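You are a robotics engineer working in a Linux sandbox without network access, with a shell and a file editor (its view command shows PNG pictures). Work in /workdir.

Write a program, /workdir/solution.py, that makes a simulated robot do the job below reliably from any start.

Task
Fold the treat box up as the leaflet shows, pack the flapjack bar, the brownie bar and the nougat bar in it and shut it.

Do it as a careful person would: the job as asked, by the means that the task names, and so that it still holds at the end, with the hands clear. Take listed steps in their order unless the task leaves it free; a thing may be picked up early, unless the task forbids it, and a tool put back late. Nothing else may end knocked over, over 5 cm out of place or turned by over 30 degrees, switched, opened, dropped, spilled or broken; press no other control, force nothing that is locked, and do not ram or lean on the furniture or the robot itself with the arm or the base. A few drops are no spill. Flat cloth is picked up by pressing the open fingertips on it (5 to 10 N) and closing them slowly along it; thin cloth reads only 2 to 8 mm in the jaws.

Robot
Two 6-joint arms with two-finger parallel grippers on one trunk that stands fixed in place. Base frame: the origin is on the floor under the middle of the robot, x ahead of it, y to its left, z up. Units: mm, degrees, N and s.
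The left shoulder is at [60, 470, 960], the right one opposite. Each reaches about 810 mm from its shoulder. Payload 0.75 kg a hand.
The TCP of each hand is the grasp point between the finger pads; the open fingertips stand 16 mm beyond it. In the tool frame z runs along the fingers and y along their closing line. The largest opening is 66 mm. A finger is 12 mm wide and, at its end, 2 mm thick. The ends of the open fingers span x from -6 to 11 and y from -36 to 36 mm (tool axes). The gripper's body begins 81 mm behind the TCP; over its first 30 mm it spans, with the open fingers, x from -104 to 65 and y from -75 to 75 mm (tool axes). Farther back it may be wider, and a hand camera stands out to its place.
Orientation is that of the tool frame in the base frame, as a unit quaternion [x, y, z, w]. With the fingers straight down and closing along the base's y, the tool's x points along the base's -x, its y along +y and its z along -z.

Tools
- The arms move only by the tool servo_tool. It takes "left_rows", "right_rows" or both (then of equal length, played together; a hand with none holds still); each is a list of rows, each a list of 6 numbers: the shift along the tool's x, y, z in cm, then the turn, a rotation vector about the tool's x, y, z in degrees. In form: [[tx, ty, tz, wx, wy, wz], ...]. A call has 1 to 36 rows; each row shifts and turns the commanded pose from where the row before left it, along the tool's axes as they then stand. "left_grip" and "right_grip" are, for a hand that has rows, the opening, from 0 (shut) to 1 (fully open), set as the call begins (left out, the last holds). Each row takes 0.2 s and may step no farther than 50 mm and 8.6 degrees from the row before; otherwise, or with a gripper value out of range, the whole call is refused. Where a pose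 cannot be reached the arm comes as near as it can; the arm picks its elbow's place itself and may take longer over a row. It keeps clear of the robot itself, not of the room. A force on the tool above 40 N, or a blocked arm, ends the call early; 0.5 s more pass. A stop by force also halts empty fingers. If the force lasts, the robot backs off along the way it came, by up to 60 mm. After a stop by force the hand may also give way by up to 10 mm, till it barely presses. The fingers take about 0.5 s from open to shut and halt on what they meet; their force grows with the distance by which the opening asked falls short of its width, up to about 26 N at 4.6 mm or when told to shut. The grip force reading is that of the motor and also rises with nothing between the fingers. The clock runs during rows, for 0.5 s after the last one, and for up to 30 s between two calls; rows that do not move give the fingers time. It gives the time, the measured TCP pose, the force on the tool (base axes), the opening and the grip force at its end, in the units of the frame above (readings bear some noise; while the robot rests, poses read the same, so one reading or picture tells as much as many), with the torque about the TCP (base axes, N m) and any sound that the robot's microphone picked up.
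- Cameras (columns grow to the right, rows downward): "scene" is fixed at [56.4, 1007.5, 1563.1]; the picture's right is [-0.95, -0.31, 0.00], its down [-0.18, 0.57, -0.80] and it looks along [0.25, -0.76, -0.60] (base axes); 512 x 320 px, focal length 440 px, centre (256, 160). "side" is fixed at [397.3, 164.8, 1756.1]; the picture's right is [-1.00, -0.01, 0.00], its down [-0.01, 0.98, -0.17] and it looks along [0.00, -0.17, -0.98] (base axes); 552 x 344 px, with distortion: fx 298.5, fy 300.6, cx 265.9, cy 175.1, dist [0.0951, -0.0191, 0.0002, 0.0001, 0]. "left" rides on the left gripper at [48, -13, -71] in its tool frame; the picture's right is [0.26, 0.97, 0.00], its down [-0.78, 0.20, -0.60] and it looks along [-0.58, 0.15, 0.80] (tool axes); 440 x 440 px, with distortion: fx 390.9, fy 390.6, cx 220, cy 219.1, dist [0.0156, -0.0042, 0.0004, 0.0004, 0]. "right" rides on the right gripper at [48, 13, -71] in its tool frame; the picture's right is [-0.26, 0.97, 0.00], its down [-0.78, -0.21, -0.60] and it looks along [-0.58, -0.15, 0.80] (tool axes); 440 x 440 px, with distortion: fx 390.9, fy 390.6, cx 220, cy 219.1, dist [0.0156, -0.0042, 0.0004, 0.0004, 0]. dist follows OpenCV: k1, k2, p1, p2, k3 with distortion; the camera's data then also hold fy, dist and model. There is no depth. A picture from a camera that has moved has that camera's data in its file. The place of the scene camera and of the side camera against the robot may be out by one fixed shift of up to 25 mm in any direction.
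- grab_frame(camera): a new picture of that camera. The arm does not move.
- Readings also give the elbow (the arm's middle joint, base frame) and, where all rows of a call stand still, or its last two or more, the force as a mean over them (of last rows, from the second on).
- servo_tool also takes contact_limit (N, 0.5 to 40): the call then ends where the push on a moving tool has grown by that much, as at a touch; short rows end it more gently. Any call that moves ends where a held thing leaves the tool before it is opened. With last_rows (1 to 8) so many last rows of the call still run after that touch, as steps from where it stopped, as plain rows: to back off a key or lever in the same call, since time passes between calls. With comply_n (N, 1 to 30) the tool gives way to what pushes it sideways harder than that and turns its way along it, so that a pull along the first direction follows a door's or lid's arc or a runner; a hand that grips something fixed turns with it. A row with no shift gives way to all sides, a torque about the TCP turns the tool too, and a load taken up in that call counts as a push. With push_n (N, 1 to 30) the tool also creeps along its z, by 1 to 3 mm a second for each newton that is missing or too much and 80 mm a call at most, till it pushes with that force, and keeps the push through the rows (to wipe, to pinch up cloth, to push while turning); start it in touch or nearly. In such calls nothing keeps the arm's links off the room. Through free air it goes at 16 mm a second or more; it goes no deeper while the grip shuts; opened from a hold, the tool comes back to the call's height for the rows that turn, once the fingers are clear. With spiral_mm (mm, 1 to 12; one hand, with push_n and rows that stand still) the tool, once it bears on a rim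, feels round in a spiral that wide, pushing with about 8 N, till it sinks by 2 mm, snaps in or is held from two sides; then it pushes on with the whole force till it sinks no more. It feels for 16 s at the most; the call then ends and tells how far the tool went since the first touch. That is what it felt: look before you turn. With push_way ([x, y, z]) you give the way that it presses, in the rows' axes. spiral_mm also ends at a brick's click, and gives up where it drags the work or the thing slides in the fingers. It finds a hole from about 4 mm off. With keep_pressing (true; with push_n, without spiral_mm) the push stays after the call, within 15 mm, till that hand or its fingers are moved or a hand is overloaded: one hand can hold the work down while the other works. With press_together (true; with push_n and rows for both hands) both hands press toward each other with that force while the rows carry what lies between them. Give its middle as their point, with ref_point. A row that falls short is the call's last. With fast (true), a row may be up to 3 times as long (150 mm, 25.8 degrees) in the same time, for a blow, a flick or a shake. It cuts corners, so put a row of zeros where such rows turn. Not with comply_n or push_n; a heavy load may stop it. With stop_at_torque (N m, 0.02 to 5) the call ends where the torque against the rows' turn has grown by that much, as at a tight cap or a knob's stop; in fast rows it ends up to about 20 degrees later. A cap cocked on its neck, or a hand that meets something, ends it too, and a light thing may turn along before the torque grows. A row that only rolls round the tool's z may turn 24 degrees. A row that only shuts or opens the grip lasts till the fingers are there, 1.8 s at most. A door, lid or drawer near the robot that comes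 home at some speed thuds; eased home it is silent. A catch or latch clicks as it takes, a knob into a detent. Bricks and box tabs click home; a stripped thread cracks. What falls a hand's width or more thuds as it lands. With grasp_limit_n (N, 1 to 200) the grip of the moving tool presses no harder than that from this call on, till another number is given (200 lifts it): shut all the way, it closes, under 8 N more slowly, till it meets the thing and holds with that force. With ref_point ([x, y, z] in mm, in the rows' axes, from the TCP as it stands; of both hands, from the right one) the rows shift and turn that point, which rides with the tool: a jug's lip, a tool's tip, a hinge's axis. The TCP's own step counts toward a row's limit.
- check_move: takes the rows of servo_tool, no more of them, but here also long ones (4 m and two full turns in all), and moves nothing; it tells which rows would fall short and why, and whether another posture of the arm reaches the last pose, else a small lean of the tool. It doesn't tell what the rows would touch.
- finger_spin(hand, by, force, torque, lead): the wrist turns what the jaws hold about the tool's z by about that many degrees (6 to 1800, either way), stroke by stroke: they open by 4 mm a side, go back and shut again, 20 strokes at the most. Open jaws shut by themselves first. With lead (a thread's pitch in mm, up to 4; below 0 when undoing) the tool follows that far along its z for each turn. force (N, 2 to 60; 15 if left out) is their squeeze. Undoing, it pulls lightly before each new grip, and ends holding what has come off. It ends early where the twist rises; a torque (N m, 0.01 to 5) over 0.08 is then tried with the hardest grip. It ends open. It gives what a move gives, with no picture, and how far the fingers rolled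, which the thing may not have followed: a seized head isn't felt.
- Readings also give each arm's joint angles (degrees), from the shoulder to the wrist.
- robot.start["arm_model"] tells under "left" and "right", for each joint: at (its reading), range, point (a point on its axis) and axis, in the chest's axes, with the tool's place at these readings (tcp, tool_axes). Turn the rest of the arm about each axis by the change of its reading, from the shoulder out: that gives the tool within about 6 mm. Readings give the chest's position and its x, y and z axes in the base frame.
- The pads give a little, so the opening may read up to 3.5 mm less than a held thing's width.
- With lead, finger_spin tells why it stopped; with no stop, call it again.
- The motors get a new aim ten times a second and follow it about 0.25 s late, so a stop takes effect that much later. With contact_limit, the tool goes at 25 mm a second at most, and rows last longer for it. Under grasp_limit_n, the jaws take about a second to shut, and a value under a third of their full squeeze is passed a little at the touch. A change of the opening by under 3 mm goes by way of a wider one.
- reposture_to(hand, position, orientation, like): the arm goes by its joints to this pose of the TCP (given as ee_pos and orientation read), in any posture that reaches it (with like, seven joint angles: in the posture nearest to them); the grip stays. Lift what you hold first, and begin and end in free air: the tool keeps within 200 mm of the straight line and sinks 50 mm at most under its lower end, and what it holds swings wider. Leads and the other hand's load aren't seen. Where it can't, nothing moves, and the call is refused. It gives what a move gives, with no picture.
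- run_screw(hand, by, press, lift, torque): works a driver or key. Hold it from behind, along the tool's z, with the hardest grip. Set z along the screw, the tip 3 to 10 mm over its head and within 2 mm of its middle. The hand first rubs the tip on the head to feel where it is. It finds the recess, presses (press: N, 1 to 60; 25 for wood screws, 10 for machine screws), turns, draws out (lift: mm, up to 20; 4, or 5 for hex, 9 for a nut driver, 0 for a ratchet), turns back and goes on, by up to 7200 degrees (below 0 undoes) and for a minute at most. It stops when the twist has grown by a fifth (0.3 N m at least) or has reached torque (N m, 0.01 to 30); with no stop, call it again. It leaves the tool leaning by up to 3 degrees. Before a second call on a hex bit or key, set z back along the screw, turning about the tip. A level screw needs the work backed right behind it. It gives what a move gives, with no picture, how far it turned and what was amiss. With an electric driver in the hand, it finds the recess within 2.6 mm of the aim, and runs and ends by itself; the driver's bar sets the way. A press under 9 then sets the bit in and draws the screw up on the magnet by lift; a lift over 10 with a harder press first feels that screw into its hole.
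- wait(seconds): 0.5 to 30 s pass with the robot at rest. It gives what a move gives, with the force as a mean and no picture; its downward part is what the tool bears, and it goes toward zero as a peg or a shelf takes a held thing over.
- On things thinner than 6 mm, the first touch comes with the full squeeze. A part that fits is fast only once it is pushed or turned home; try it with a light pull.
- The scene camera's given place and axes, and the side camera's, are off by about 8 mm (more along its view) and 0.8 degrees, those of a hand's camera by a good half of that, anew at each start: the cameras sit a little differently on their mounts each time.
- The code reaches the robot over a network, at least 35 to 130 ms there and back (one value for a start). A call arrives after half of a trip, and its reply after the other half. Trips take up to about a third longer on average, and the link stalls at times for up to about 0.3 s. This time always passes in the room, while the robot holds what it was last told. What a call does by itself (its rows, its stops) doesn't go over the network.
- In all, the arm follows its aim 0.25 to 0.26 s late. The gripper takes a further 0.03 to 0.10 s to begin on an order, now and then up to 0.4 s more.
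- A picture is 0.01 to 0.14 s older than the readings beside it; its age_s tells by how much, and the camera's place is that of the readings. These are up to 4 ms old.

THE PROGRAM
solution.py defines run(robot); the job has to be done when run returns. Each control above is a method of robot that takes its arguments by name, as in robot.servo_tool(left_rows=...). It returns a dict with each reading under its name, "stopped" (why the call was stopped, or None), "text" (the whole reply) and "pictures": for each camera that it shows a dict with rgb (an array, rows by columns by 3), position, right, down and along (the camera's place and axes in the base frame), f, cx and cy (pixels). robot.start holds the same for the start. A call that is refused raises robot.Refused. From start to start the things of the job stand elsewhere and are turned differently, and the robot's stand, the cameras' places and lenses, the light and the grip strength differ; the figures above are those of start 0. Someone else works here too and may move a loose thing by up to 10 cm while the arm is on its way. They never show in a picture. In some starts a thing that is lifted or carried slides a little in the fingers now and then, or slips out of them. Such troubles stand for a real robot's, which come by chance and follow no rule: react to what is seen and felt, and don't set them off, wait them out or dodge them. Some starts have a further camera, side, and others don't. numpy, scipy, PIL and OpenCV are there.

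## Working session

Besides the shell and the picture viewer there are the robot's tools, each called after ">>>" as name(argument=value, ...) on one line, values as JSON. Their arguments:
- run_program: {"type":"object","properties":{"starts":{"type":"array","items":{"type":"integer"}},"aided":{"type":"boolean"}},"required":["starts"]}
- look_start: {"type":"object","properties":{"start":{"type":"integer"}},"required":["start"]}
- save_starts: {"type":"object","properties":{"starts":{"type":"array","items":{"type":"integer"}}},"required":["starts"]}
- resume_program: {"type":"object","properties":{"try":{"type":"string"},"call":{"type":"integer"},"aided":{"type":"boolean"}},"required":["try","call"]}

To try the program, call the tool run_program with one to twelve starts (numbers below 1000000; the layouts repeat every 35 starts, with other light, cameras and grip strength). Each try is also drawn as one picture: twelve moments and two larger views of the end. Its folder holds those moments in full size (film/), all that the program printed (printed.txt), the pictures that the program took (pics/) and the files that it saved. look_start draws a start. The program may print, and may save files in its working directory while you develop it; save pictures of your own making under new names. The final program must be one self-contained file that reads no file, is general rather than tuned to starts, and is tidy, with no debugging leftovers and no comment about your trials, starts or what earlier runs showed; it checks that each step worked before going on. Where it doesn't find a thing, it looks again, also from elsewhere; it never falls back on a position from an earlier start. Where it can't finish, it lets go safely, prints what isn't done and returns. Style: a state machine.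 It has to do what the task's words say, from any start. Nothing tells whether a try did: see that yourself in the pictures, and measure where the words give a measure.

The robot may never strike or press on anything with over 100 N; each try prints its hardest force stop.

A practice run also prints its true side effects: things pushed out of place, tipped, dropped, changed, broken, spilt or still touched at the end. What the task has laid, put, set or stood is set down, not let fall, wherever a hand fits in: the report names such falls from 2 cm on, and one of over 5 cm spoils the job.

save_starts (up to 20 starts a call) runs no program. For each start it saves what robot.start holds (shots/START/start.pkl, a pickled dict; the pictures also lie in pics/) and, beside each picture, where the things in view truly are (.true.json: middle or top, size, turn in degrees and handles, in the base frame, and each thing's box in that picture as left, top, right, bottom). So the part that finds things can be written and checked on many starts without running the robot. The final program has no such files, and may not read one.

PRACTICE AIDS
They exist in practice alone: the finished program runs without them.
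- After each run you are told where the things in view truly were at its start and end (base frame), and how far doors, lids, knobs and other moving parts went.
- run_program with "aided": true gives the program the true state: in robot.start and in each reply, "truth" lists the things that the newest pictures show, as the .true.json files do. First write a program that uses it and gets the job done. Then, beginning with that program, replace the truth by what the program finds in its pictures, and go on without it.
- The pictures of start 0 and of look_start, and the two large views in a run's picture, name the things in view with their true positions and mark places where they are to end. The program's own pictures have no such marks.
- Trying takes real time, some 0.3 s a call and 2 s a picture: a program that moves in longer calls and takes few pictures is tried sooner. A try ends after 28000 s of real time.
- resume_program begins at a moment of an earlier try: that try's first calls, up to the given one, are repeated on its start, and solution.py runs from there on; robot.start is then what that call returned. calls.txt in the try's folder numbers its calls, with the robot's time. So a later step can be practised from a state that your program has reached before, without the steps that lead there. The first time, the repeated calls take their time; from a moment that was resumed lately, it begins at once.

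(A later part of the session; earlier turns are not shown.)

```bash
cd /workdir && wc -l src/*.py && cat src/job.py && cat go.sh && cat src/dev2.py
```

```text
   144 src/bars.py
   101 src/boxmodel.py
    34 src/dev0.py
    64 src/dev1.py
   100 src/dev2.py
   102 src/ears.py
   178 src/edges.py
   163 src/eyes.py
   146 src/fold.py
    67 src/front.py
   263 src/job.py
   121 src/kin.py
   112 src/lid.py
   167 src/motion.py
   137 src/picture.py
   186 src/rig.py
    86 src/worktop.py
  2171 total
from worktop import *

# ---------------------------------------------------------------- the job

ANY_ANGLE = range(-12, 125, 4)
SIDES = ('right side', 'left side')
EARS = ('left back ear', 'right back ear', 'left front ear', 'right front ear')
LID = {'back wall': range(0, 91, 6), 'lid': range(0, 91, 10)}


class GiveUp(Exception):
    """A step has been tried too often."""


class Job:
    """The state machine. Each state checks what is done, does one piece of work and names the next state."""

    STATES = ('survey', 'find_bars', 'clear_table', 'fold_sides', 'fold_ears', 'square_sides',
              'close_front', 'fold_lid_edges', 'fold_back', 'pack_bars', 'shut_box', 'done')

    def __init__(self, robot):
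        self.box, self.bars = Box(), the_bars()
        self.rig = Rig(robot, self.box, self.bars)
        self.eyes, self.worktop = Eyes(self.rig), None
        self.state, self.interrupted = 'survey', None
        self.tries, self.shortfalls = Counter(), Counter()
        self.loose = []     # groups of creases that have been worked since the last look

    def run(self):
        while self.state != 'done':
            self.rig.note(('state', self))
            try:
                self.state = getattr(self, self.state)()
            except (Trouble, self.rig.robot.Refused) as trouble:
                print('In %s: %s.' % (self.state, trouble))
                self.rig.note('TROUBLE %s' % trouble)
                self.state, self.interrupted = 'recover', self.interrupted or self.state
            except GiveUp as reason:
                undone = self.STATES[self.STATES.index(self.interrupted or self.state):-1]
                print('Giving up on %s. Not done: %s.' % (reason, ', '.join(undone).replace('_', ' ')))
                self.rig.note('GIVEUP %s' % reason)
                self.state = 'done'
        self.rig.withdraw()

    # ---- shared by the states

    def attempt(self, what, most):
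        self.tries[what] += 1
        if self.tries[what] > most:
            raise GiveUp(what)

    def look(self, arm, along):
        """Find the box anew. Where a view leaves doubt, look from elsewhere, and wider."""
        box, best, most = self.box, None, 0.55
        for hand, distance, spans in ((arm, 370, (48, 48, 9)), (self.rig.other(arm), 440, (132, 132, 30)), (arm, 480, (132, 132, 30))):
            pictures = [self.eyes.look_at(hand, apply(box.pose, [0, along, 0]), distance + box.height_of('lid', 297) / 2),
                        self.eyes.from_scene()]
            seen = track_box(pictures, box, self.loose, spans)
            shown, due = agreement(pictures, seen)
            self.rig.note(('look', self, hand, pictures, seen, shown, due))
            if shown / due > most:
                best, most = seen, shown / due
            if most > 0.78:
                break
            along = 40
        if best is None:
            raise Trouble('the box is not seen where it was')
        box.place, box.angles, self.loose = best.place, best.angles, []

    def misplaced(self, within=22.0):
        """Tells whether the box had strayed from its place; if so it is slid back."""
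        lack = self.worktop.place - self.box.place
        if np.hypot(*lack[:2]) < within and abs(wrap(lack[2])) < within / 3:
            return False
        self.attempt('sliding the box to its place', 25)
        drag_box(self.rig, self.box, self.worktop.place)
        self.look(self.rig.left, 40)
        return True

    def stroke(self, name, top, spots):
        """One stroke at a crease that lies on the table, and a look at what it did."""
        hinge, angle = self.box.hinge(name), self.box.angles[name]
        crease = choose_crease(self.rig, hinge, panel_length(name), spots, 15 if angle < SLIDING else 30, (0, 25, 50),
                               as_balls(self.box.raised_points()))
        self.rig.note('== %s %s %s %s %s' % (name, crease.arm.name, crease.along, crease.side, crease.tilts))
        self.rig.park(self.rig.other(crease.arm))
        fold_stroke(self.rig, crease, angle, top)
        self.look(crease.arm, 0.9 * PANELS[name].hinge[1, 3])

    def fold_on(self, name, wanted, spots):
        """Tells whether a panel was short of the angle wanted; if so it is folded further."""
        angle = self.box.angles[name]
        if angle > wanted - 5 - 2 * max(self.tries[name] - 4, 0):
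            return False
        if not self.misplaced():
            self.attempt(name, 9)
            if self.tries[name] > 3:
                self.shortfalls[name] += min(wanted - angle, 8)
            self.loose = [{name: ANY_ANGLE}] + [{ear: range(-24, 25, 8)} for ear in carried_by(name)[1:]]
            self.stroke(name, min(overfold_for(wanted) - 2 + self.shortfalls[name], 166), spots)
        return True

    def locate(self, bar):
        """Find a bar anew: with the fixed cameras, else from the right hand."""
        if not bar.find_in(self.eyes.from_afar()):
            targets = [] if bar.place is None else [bar.place[:2]]
            if not any(bar.find_in([self.eyes.look_at(self.rig.right, np.r_[target, TABLE], 430)])
                       for target in targets + [(400, -170), (560, -150), self.box.place[:2]]):
                raise Trouble('the %s is not to be seen' % bar.name)
        self.rig.note(('bar', bar, 'located'))

    def move_bar(self, bar, ends, slants):
        self.attempt('moving the ' + bar.name, 9)
        self.rig.park(self.rig.left)
        if not carry_bar(self.rig, self.eyes, bar, ends, slants):
            self.rig.park(self.rig.right)
            self.locate(bar)
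        self.rig.note(('bar', bar, 'moved'))

    def set_aside(self, bars):
        """Move one of some bars to a free place within easy reach."""
        bar, places = self.worktop.clearing_move(bars)
        for place in places:
            ends = grips_at(self.rig, bar, place)
            if plan_carry(self.rig, bar, ends, SLANTED):
                return self.move_bar(bar, ends, SLANTED)
        raise Trouble('the %s cannot be moved to a free place' % bar.name)

    def is_packed(self, bar):
        x, y, _ = apply(inverse(self.box.pose), bar.points).T
        return abs(x).max() < 84 and -60 < y.min() and y.max() < 82

    # ---- the states

    def recover(self):
        self.attempt('the job after many troubles', 14)
        self.rig.withdraw()
        if self.worktop:
            self.look(self.rig.left, 40)
        state, self.interrupted = self.interrupted, None
        return state

    def survey(self):
        """Find the flat blank, and by it learn how the arms and the cameras truly stand."""
        self.attempt('finding the blank', 4)
        self.rig.park(*self.rig.arms)
        if not self.eyes.find_blank(self.box):
            raise Trouble('the blank is not to be seen')
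        self.eyes.place_fixed_cameras(self.box)
        if not self.eyes.calibrate(self.box):
            raise Trouble('the views of the blank disagree')
        self.rig.note(('calibrated',))
        return 'find_bars'

    def find_bars(self):
        pictures = self.eyes.place_fixed_cameras(self.box)
        for bar in self.bars:
            self.locate(bar)
        middle = np.mean([bar.place[:2] for bar in self.bars], 0)
        self.worktop = Worktop(self.rig, pictures + [self.eyes.look_at(self.rig.right, np.r_[middle - 30, TABLE], 450)])
        self.rig.note('corner %s place %s' % (self.worktop.corner, self.worktop.place))
        return 'clear_table'

    def clear_table(self):
        """Get the bars out of the blank's way, and slide it to where both hands reach it."""
        in_the_way = [bar for bar in self.bars if self.worktop.room_beside_blank(bar.points).min()
                      < IN_THE_WAY - 5 * min(self.tries['moving the ' + bar.name], 1.5)]
        if in_the_way:
            self.set_aside(in_the_way)
        return 'clear_table' if in_the_way or self.misplaced() else 'fold_sides'

    def fold_sides(self):
        return 'fold_sides' if any(self.fold_on(name, 87, (0, 60, -60)) for name in SIDES) else 'fold_ears'

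    def fold_ears(self):
        for name in EARS:
            if self.box.angles[name] < 72:
                if not self.misplaced():
                    self.attempt(name, 4)
                    side = PANELS[name].parent
                    self.loose = [{name: ANY_ANGLE}, {side: self.box.angles[side] + np.arange(-15, 6, 5)}]
                    self.rig.park(*self.rig.arms)
                    fold_ear(self.rig, self.box, name, overfold_for(88) + 6 * ('back' in name) + 6 * (self.tries[name] > 1))
                    self.look(*((self.rig.left, 30) if 'back' in name else (self.rig.right, -30)))
                return 'fold_ears'
        return 'square_sides'

    def square_sides(self):
        """Folding the ears lets the sides sag outward: push them upright again."""
        for name in SIDES:
            what = 'squaring the ' + name
            if self.box.angles[name] < 84 - 3 * self.tries[what]:
                if not self.misplaced():
                    self.attempt(what, 4)
                    self.loose = [{name: ANY_ANGLE}] + [{ear: range(60, 111, 10)} for ear in carried_by(name)[1:]]
                    self.stroke(name, 85 + 10 * self.tries[what], (0, 30, -30))
                return 'square_sides'
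        return 'close_front'

    def close_front(self):
        """Roll the front wall over the ears till its tabs click."""
        stands = min(self.box.angles[name] for name in FRONT) > 65
        if stands and (self.rig.sounds.count('click') >= 2 or self.tries['the front wall'] > 2):
            bear_on_front(self.rig, self.box, 22)
            let_go(self.rig, self.rig.right)
            self.worktop.place[1] -= 45
            return 'fold_lid_edges'
        if not self.misplaced(15):
            self.attempt('the front wall', 6)
            self.loose = [dict.fromkeys(FRONT, (0, 25, 55, 90))] + [{name: range(70, 101, 5)} for name in SIDES]
            self.rig.park(self.rig.right)
            roll_front(self.rig, self.box)
            self.look(self.rig.right, -40)
        return 'close_front'

    def fold_lid_edges(self):
        """The wings have to slip in by themselves; the flap is left short, so that its spring holds the lid shut."""
        edges = (('right lid wing', 94, (0, 30)), ('left lid wing', 94, (0,)), ('lid flap', 56, (0, 50, -50)))
        return 'fold_lid_edges' if any(self.fold_on(*edge) for edge in edges) else 'fold_back'

    def fold_back(self):
        """Stand the back wall up. It springs back to a lean that leaves the tray open."""
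        if self.tries['raising the back wall'] and self.box.angles['back wall'] > 33:
            return 'pack_bars'
        if self.box.height_of('lid', 297) > 60:
            self.attempt('raising the back wall', 3)
            self.loose = [LID]
            raise_back(self.rig, self.box)
        elif self.misplaced(15):
            return 'fold_back'
        else:
            self.attempt('lifting the lid', 4)
            self.loose = [LID]
            self.rig.park(self.rig.left)
            lift_lid(self.rig, self.box)
        self.look(self.rig.right, 60)
        return 'fold_back'

    def pack_bars(self):
        for bar in self.bars:
            if not self.is_packed(bar):
                slot = np.r_[apply(self.box.pose, [bar.slot, 8, 0])[:2], self.box.place[2] + 90]
                ends = grips_at(self.rig, bar, slot, CARD, [(-bar.slot / 10, 0)])
                if plan_carry(self.rig, bar, ends, SQUARE):
                    self.move_bar(bar, ends, SQUARE)
                else:
                    self.set_aside([bar])
                self.look(self.rig.right, 30)
                return 'pack_bars'
        return 'shut_box'

    def shut_box(self):
        if self.box.height_of('lid', 297) < 56 and self.box.angles['lid'] > 60:
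            return 'done'
        self.attempt('shutting the lid', 4)
        self.loose = [LID]
        shut_lid(self.rig, self.box)
        self.look(self.rig.right, 30)
        return 'shut_box'


def run(robot):
    Job(robot).run()
#!/bin/bash
# go.sh "drive-args"
cat > /workdir/solution.py <<F
import sys; sys.path.insert(0,'/workdir/src')
from job import *
from dev2 import *
$2
def run(robot): drive(robot,$1)
F
"dev harness: logging, truth, checkpoints"
import pickle,copy,time,traceback,os
from rig import *
np.set_printoptions(suppress=True,linewidth=200,precision=1)
SH={'left side':'L','right side':'R','left front ear':'LF','right front ear':'RF','left back ear':'LB','right back ear':'RB','front wall':'F','wall top':'T','inner wall':'I','back wall':'B','lid':'lid','left lid wing':'LW','right lid wing':'RW','lid flap':'flap'}
class Spy:
    def __init__(s,robot):
        s.robot=robot; s.start=robot.start; s.Refused=robot.Refused; s.n=0; s.T={}; s.f=open('out.txt','w'); s.last=s.start; s.upd(s.start)
    def upd(s,r):
        s.seen={t['name']:t for t in r.get('truth',[])}; s.T.update(s.seen)
    def p(s,*a): print(*a,file=s.f,flush=True)
    def __getattr__(s,name):
        f=getattr(s.robot,name)
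        def g(**k):
            r=f(**k); s.n+=1; s.upd(r)
            if name!='grab_frame':
                s.last=r
                extra=[l for l in r['text'].split('\n') if not l.startswith(('left_','right_','left joints allow','right joints allow','chest','clock','stops so'))]
                extra=[l for l in extra if name!='wait' or 'stop' in l or 'back' in l or 'ound' in l or 'click' in l]
                if extra: s.p('   !!',s.n,extra)
            return r
        return g
    def state(s,names=None):
        t=s.seen.get('treat box')
        return ('%s %d%s '%([int(v) for v in t['centre'][:2]],t['yaw'],' tilt%s'%t['tilt'] if t['tilt'] else '') if t else '')+' '.join('%s=%.0f'%(v,s.seen['treat box '+k]['now']) for k,v in SH.items() if 'treat box '+k in s.seen and (abs(s.seen['treat box '+k]['now'])>1.5 if names is None else k in names))
WATCH={'crease_front':['wall top','inner wall'],'close_front':['front wall','wall top','inner wall','left side','right side','left front ear','right front ear'],'fold_lid_edges':['left lid wing','right lid wing','lid flap'],'fold_back':['back wall','lid','lid flap'],'shut_box':['back wall','lid','lid flap','left lid wing','right lid wing'],'survey':[],'find_bars':[],'clear_table':[],'pack_bars':[]}
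def note(rig,tag,arm=None):
    s=rig.robot
    if isinstance(tag,tuple):
        kind=tag[0]
        if kind=='state':
            job=tag[1]; rig.watch=WATCH.get(job.state); rig.robot=None; pickle.dump(job,open('job%d.pkl'%s.n,'wb')); rig.robot=s
            s.p('##',s.n,job.state,'t=%d'%s.last['clock'],'real %d'%(time.time()-s.t0))
            if job.state in s.until: raise Stop()
            return
        if kind=='picture': return s.grab_frame(camera='scene') and None
        if kind=='look':
            _,job,hand,ps,b,shown,due=tag; t=true_box(rig,None) if s.T else b
            record(rig,job.loose,ps,[job.eyes.casts[n] for n in (hand.name,'scene')],before=job.box,truth=t)
            return s.p(s.n,'LOOK',np.int32(b.place),b.place-t.place,' '.join('%s=%d/%d'%(SH[k],round(t.angles[k]),round(b.angles[k])) for k in SH if abs(b.angles[k]-t.angles[k])>5 and 'treat box '+k in s.seen or any(k in g for g in job.loose)),'%.2f'%(shown/due))
        if kind=='calibrated':
            if s.T: rig.G=gauge(s,rig.box)
            return
        if kind=='bar':
            b=tag[1]; t=s.seen.get(b.name); o=''
            if t:
                c=apply(rig.G,t['centre']); o='err %s z %.0f tilt %s'%(np.r_[b.place[:2]-c[:2],wrap(2*(b.place[2]-t['yaw']-np.degrees(np.arctan2(rig.G[1,0],rig.G[0,0]))))/2],t['centre'][2],t['tilt'])
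            tag='BAR %s %s %s %s %s'%(b.name[0],tag[2],np.int32(b.place),o,np.round(b.report,2).tolist() if tag[2] in('aim','unseen','located','moved') else '')
        if kind=='stage':
            if not getattr(rig,'detail',0): return
            tag='stage %.0f lean %.0f gap %.0f anchor %s'%(*tag[2:],tag[1].anchor_now())
    s.p(s.n,tag,*(['e',apply(arm.pose,TIP)-apply(arm.goal,TIP),'g %.1f/%.0f'%(arm.gap,arm.squeeze),'F',np.round(s.last[arm.name+'_ft_force']).astype(int)] if arm else []),s.state(getattr(rig,'watch',None)))
class Stop(Exception): pass
def drive(robot,resume=None,until=(),prep=None):
    import job as J,glob
    spy=Spy(robot); spy.until=until; spy.t0=time.time()
    if resume:
        j=pickle.load(open(glob.glob('/workdir/runs/%s/job%d.pkl'%resume)[0],'rb')); j.rig.robot=spy; spy.n=resume[1]
    else: j=J.Job(spy)
    if prep: prep(j)
    try: j.run()
    except Stop: pass
    except Exception: spy.p('CRASH',traceback.format_exc()[-900:])
    spy.p('## END',spy.n,j.state,'real %d cpu %d'%(time.time()-spy.t0,time.process_time()))
Rig.note=note
def truth_box(spy,box,cam='side'):
    from scipy.optimize import least_squares
    if cam:
        spy.grab_frame(camera=cam)
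    for k in SH:
        if 'treat box '+k in spy.T: box.angles[k]=spy.T['treat box '+k]['now']
    t=spy.T['treat box']; x0=np.array([*t['centre'][:2],t['yaw']])
    def res(x):
        box.place=x; F=panel_frames(box.pose,box.angles)
        return np.concatenate([(x-x0)*(1 if 'treat box' in spy.seen else .01)]+[apply(F[k],(PANELS[k].outline.min(0)+PANELS[k].outline.max(0))/2)[:2]-spy.seen['treat box '+k]['centre'][:2] for k in SH if 'treat box '+k in spy.seen])
    box.place=least_squares(res,x0,loss='cauchy').x
def save(rig,*things):
    r=rig.robot; rig.robot=None; pickle.dump((rig,things),open('state%d.pkl'%r.n,'wb')); rig.robot=r; r.p('## checkpoint',r.n)
def load(spy,run,n):
    rig,things=pickle.load(open('/workdir/runs/%s/state%d.pkl'%(run,n),'rb')); rig.robot=spy; spy.n=n; return (rig,*things)
CAL={27:([-8.25,2.32,-1.28,1.26,-.4,.22,-3.65,-2.28,-2.0],[4.61,-2.75,-1.19,-.36,-.18,-.02,1.74,.9,1.7]),4:([-6.03,-1.29,-1.7,.92,-.24,-.1,-2.32,-1.01,-1.9],[-2.84,.27,-.04,.84,.24,-.2,-2.62,-.82,.2])}

def recentre(rig,box,place,drag):
    truth_box(rig.robot,box); d=box.place-place
    if np.hypot(*d[:2])>14 or abs(d[2])>5: drag(rig,box,place); truth_box(rig.robot,box)

def gauge(spy,box):
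    "remember the transform from truth to the calibrated frame"
    t=Box(); truth_box(spy,t); return box.pose@inverse(t.pose)
def true_box(rig,cam='side'):
    t=Box(); truth_box(rig.robot,t,cam); T=rig.G@t.pose
    t.place=np.r_[T[:2,3],np.degrees(np.arctan2(T[1,0],T[0,0]))]; return t
def record(rig,tag,pictures,casts,**more):
    pickle.dump(dict(tag=tag,pics=[({**p.data,'rgb':np.uint8(p.data['rgb'])},p.camera,c) for p,c in zip(pictures,casts)],**more),open('look%d.pkl'%rig.robot.n,'wb'))
def revive(spy,run,n,now=None):
    rig,*things=load(spy,run,n)
    if now:
        spy.n=now
        for a in rig.arms: a.read(spy.start); a.restart()
    return (rig,*things)
```

```bash
cd /workdir && cat src/front.py && cat src/lid.py
```

```text
from ears import *

# ---------------------------------------------------------------- the front wall
# Stages of the inner fingertip: mm inward of the front crease, lean, gap, height; then N inward and N down.

LIFT = [(-112, -11, 0, -3, 0, 5), (-103, -11, 0, -3, 15, 6), (-101, -12, 0, 11, 20, 0), (-96, -15, 0, 24, 17, 1),
        (-88, -21, 0, 37, 11, 2), (-76, -25, 0, 49, 5, 1), (-62, -25, 0, 55, 0, 0), (-65, -27, 0, 24, 0, 0),
        (-53, -30, 0, 29, 4, -2), (-45, -33, 0, 40, 4, -2), (-34, -36, 0, 49, 4, -1)]
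RAISE = [(-18, -40, 54, 57, 3, 0), (0, -40, 54, 61, 3, 0), (20, -40, 54, 63, 3, 0), (39, -40, 54, 59, 5, 3)]
PINCH = [(gap * np.cos(np.radians(lean)) - 2, lean, gap, 13 - gap * np.sin(np.radians(lean)), 3, 6)
         for lean, gap in ((-38, 54), (-25, 43), (-16, 33), (-8, 22), (0, 12))]


def roll_front(rig, box):
    """Sweep the front wall up and its inner wall over the ears, then pinch the two till the tabs click."""
    arm, hinge = rig.right, box.hinge('front wall')
    stages = LIFT + RAISE + PINCH
    ways = []
    for side, tilt in product((1, -1), (0, 10, -10, 20, -20)):
        crease = Crease(arm, hinge, 0, 0, side, (tilt, tilt))
        ways.append(((tilt / 25) ** 2, [crease.pose(*stage[:4]) for stage in stages]))
    poses, hold = choose_pair(rig, box, arm, ways, [(x, y) for y in (35, 50) for x in (0, -30, 30)], NOTHING)
    hold_down(rig, rig.left, hold, (0, 0, -28))
    rig.travel(arm, lifted(poses[0], 15), 0)
    for T, (_, _, gap, _, inward, down) in zip(poses[:-4], stages):
        rig.work(arm, T, step=5, gap=gap, force=hinge[:3, :3] @ (inward, 0, -down))
        rig.note('stage %d' % gap, arm)
    rig.work(arm, *poses[-4:], turn=7, gap=0, grasp_limit_n=10, force=hinge[:3, :3] @ (2, 0, -4), still=2)
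    rig.note('pinched', arm)
    if arm.gap > CARD:
        seat_tabs(rig, hinge, poses[-1])
    rig.move(arm, gap=30, still=2)
    rig.note('opened', arm)
    rig.move(arm, lifted(arm.goal, 60))
    let_go(rig, rig.left)
    rig.note('front released', arm)


def seat_tabs(rig, hinge, upright):
    """Rocking the pinch lifts the tabs over the floor; a light pinch that slides down sets them in their slots."""
    arm, pivot = rig.right, hinge @ frame([6, 0, 14])
    back, level, ahead = [pivot @ frame(R=rot_y(rock)) @ inverse(pivot) @ upright for rock in (-14, -2, 3)]
    for _ in range(5):
        rig.work(arm, arm.goal, gap=0, grasp_limit_n=200, still=3)
        rig.work(arm, ahead, turn=3)
        rig.note('ahead', arm)
        rig.work(arm, back, turn=2, still=2)
        rig.note('back', arm)
        rig.work(arm, level, turn=3, still=1)
        rig.note('level', arm)
        if arm.gap < 11:
            rig.work(arm, arm.goal, gap=0, grasp_limit_n=9, still=3)
            rig.note('light', arm)
            rig.work(arm, lifted(level, -5), step=2, force=(0, 0, -16), still=2)
            rig.note('down', arm)
        if rig.sounds.count('click') >= 2:
            return


def bear_on_front(rig, box, force, along=0.0):
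    """Press on top of the front wall with the underside of the right hand's shut fingers."""
    arm, hinge = rig.right, box.hinge('front wall')
    T, = rig.easiest(arm, [(abs(tilt) / 30, [Crease(arm, hinge, 0, along, side, (tilt, tilt)).pose(24, -45, 0, 42)])
                           for side in (1, -1) for tilt in (0, 15, -15)])
    rig.travel(arm, lifted(T, 20), 0)
    rig.move(arm, T, step=5)
    rig.move(arm, force=(0, 0, -force), still=3)
from front import *

# ---------------------------------------------------------------- the back wall and the lid
# Stages of a sweep: the back wall's angle, the lid's angle, mm along the lid to the fingertip, the hand's lean.

SWEEP = [(46, 3, 138, -60), (55, 6, 135, -60), (60, 9, 95, -60), (68, 14, 55, -55), (85, 25, 55, -45),
         (90, 45, 55, -35), (90, 60, 55, -32)]
IN_TRAY = [(0, -10), (-20, -10), (0, -25)]
TUCK_SPOT = 24.0            # mm down the flap to the fingertip that pushes it in


def on_lid(wall, bend, along, flap=0.0, down=0.0):
    """Distance inward from the back crease, and height, of a point on the outer face of the lid or its flap."""
    turns = np.radians(np.cumsum([wall, bend, flap, -90]))
    lengths = np.array([48.1, along, down, CARD / 2])
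    return np.array([-lengths @ np.cos(turns), lengths @ np.sin(turns) - CARD / 2])


def easiest_run(rig, arm, hinge, stages):
    """The poses for a run of stages (mm inward of a crease, height, lean, gap)."""
    creases = [Crease(arm, hinge, 0, 0, side, (tilt, tilt)) for side in (1, -1) for tilt in (0, 12, -12, 25, -25)]
    return rig.easiest(arm, [((crease.tilts[0] / 30) ** 2, [crease.pose(inward, lean, gap, height) for inward, height, lean, gap in stages])
                             for crease in creases])


def sweep_stages(box, gap):
    """From behind the leaning lid, up along its outer face."""
    wall, bend = box.angles['back wall'], box.angles['lid']
    end = on_lid(wall, bend, 163)
    return [(*(end + [inward, -24]), -60, gap) for inward in (-45, 0)] + [
        (*on_lid(*stage[:3]), stage[3], gap) for stage in SWEEP if stage[0] + stage[1] > wall + bend]


def lift_lid(rig, box, top=78.0):
    """Lift the lid by its flap, so that it stays off the table."""
    arm, hinge = rig.left, box.hinge('back wall')
    flap = box.hinge('lid flap') @ frame(R=rot_y(box.angles['lid flap'] - 90))
    turns = [hinge @ frame(R=rot_y(a)) @ inverse(hinge) for a in np.linspace(0, top - box.angles['back wall'], 10)]
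    ways = []
    for side, tilt in product((1, -1), (0, 15, -15, 30, -30)):
        crease = Crease(arm, flap, 0, 0, side, (tilt, tilt))
        ways.append(((tilt / 40) ** 2, [turn @ crease.pose(0, -1.2 * i, 0, 14) for i, turn in enumerate(turns)]))
    poses, hold = choose_pair(rig, box, arm, ways, IN_TRAY, NOTHING)
    hold_down(rig, rig.right, hold, (0, 0, -20))
    rig.travel(arm, poses[0] @ frame([0, 0, -35]), 36)
    rig.move(arm, poses[0], step=10)
    rig.move(arm, gap=0, still=3)
    rig.note('flap held', arm)
    if rig.work(arm, *poses, step=15):
        rig.wait(SET_TIME)
        rig.note('raised', arm)
        rig.work(arm, *poses[:4:-1], step=15)
    rig.move(arm, gap=FULL_GAP, still=2)
    rig.move(arm, arm.goal @ frame([0, 0, -50]))
    let_go(rig, rig.right)
    rig.note('back released', arm)


def raise_back(rig, box):
    arm = rig.left
    poses = easiest_run(rig, arm, box.hinge('back wall'), sweep_stages(box, 0)[:-2])
    hold_down(rig, rig.right, choose_pair(rig, box, arm, [(0, poses)], IN_TRAY, NOTHING)[1], (0, 0, -20))
    rig.travel(arm, poses[0], 0)
    if rig.move(arm, *poses, step=10):
        rig.wait(SET_TIME)
        rig.note('back up', arm)
    rig.move(arm, *poses[:2:-1], poses[0], step=15)
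    let_go(rig, rig.right)
    rig.note('back left', arm)


def shut_lid(rig, box):
    left, right = rig.arms
    back, front = box.hinge('back wall'), box.hinge('front wall')
    flap = box.angles['lid flap']
    path = [(60, angle) for angle in np.linspace(flap, 110, 5)] + [(66, 110), (72, 110), (78, 110), (82, 110)]
    astride = [(46 * np.cos(np.radians(32)) - 1.5, 48 + 37.5 * np.tan(np.radians(90 - bend)), -32, 46) for bend, _ in path + [(90, 0)]]
    poses = easiest_run(rig, left, back, sweep_stages(box, FULL_GAP) + astride)
    sweep, astride = poses[:-len(astride)], poses[-len(astride):]
    spots = [on_lid(90, bend - 2, 163, angle, TUCK_SPOT) * [-1, 1] + [172 + 4 * (angle - flap) / (110 - flap), 2]
             for bend, angle in [(50, flap)] + path]
    stages = [(16, 47), (8, 58), (-22, 75), (-22, spots[0][1])] + spots
    bearing, *tuck = easiest_run(rig, right, front, [(*spot, -58, 0) for spot in stages])
    rig.travel(right, lifted(bearing, 20), 0)
    rig.move(right, bearing, step=5)
    rig.move(right, force=(0, 0, -22))
    rig.travel(left, sweep[0], FULL_GAP)
    rig.move(left, *sweep, step=10)
    rig.note('lid up', left)
    rig.work(left, astride[0], gap=46, force=(0, 0, -4), step=3)
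    rig.note('astride', left)
    rig.move(right)
    rig.move(right, *tuck[:4], step=10)
    rig.note('right out', right)
    for A, B, (_, angle) in zip(astride, tuck[4:], path):
        push = front[:3, 0] * (angle - flap) / 9
        rig.play({arm: [(blend(arm.goal, T, s), force) for s in (0.25, 0.5, 0.75, 1)]
                  for arm, T, force in ((left, A, left.force), (right, B, push))})
        rig.note('tuck', right)
        rig.note('    ', left)
    rig.note(('picture',))
    rig.move(right, tuck[1], step=6)
    rig.note('right out', left)
    rig.move(left, astride[-1], step=2, force=(0, 0, -15), still=2)
    rig.note('shut', left)
    rig.move(left, force=(0, 0, -25), still=2)
    rig.wait(SET_TIME)
    rig.note('pressed', left)
    rig.move(left, gap=52)
    let_go(rig, left)
    rig.move(right, lifted(right.goal, 40))
    rig.note('lid released', left)
```

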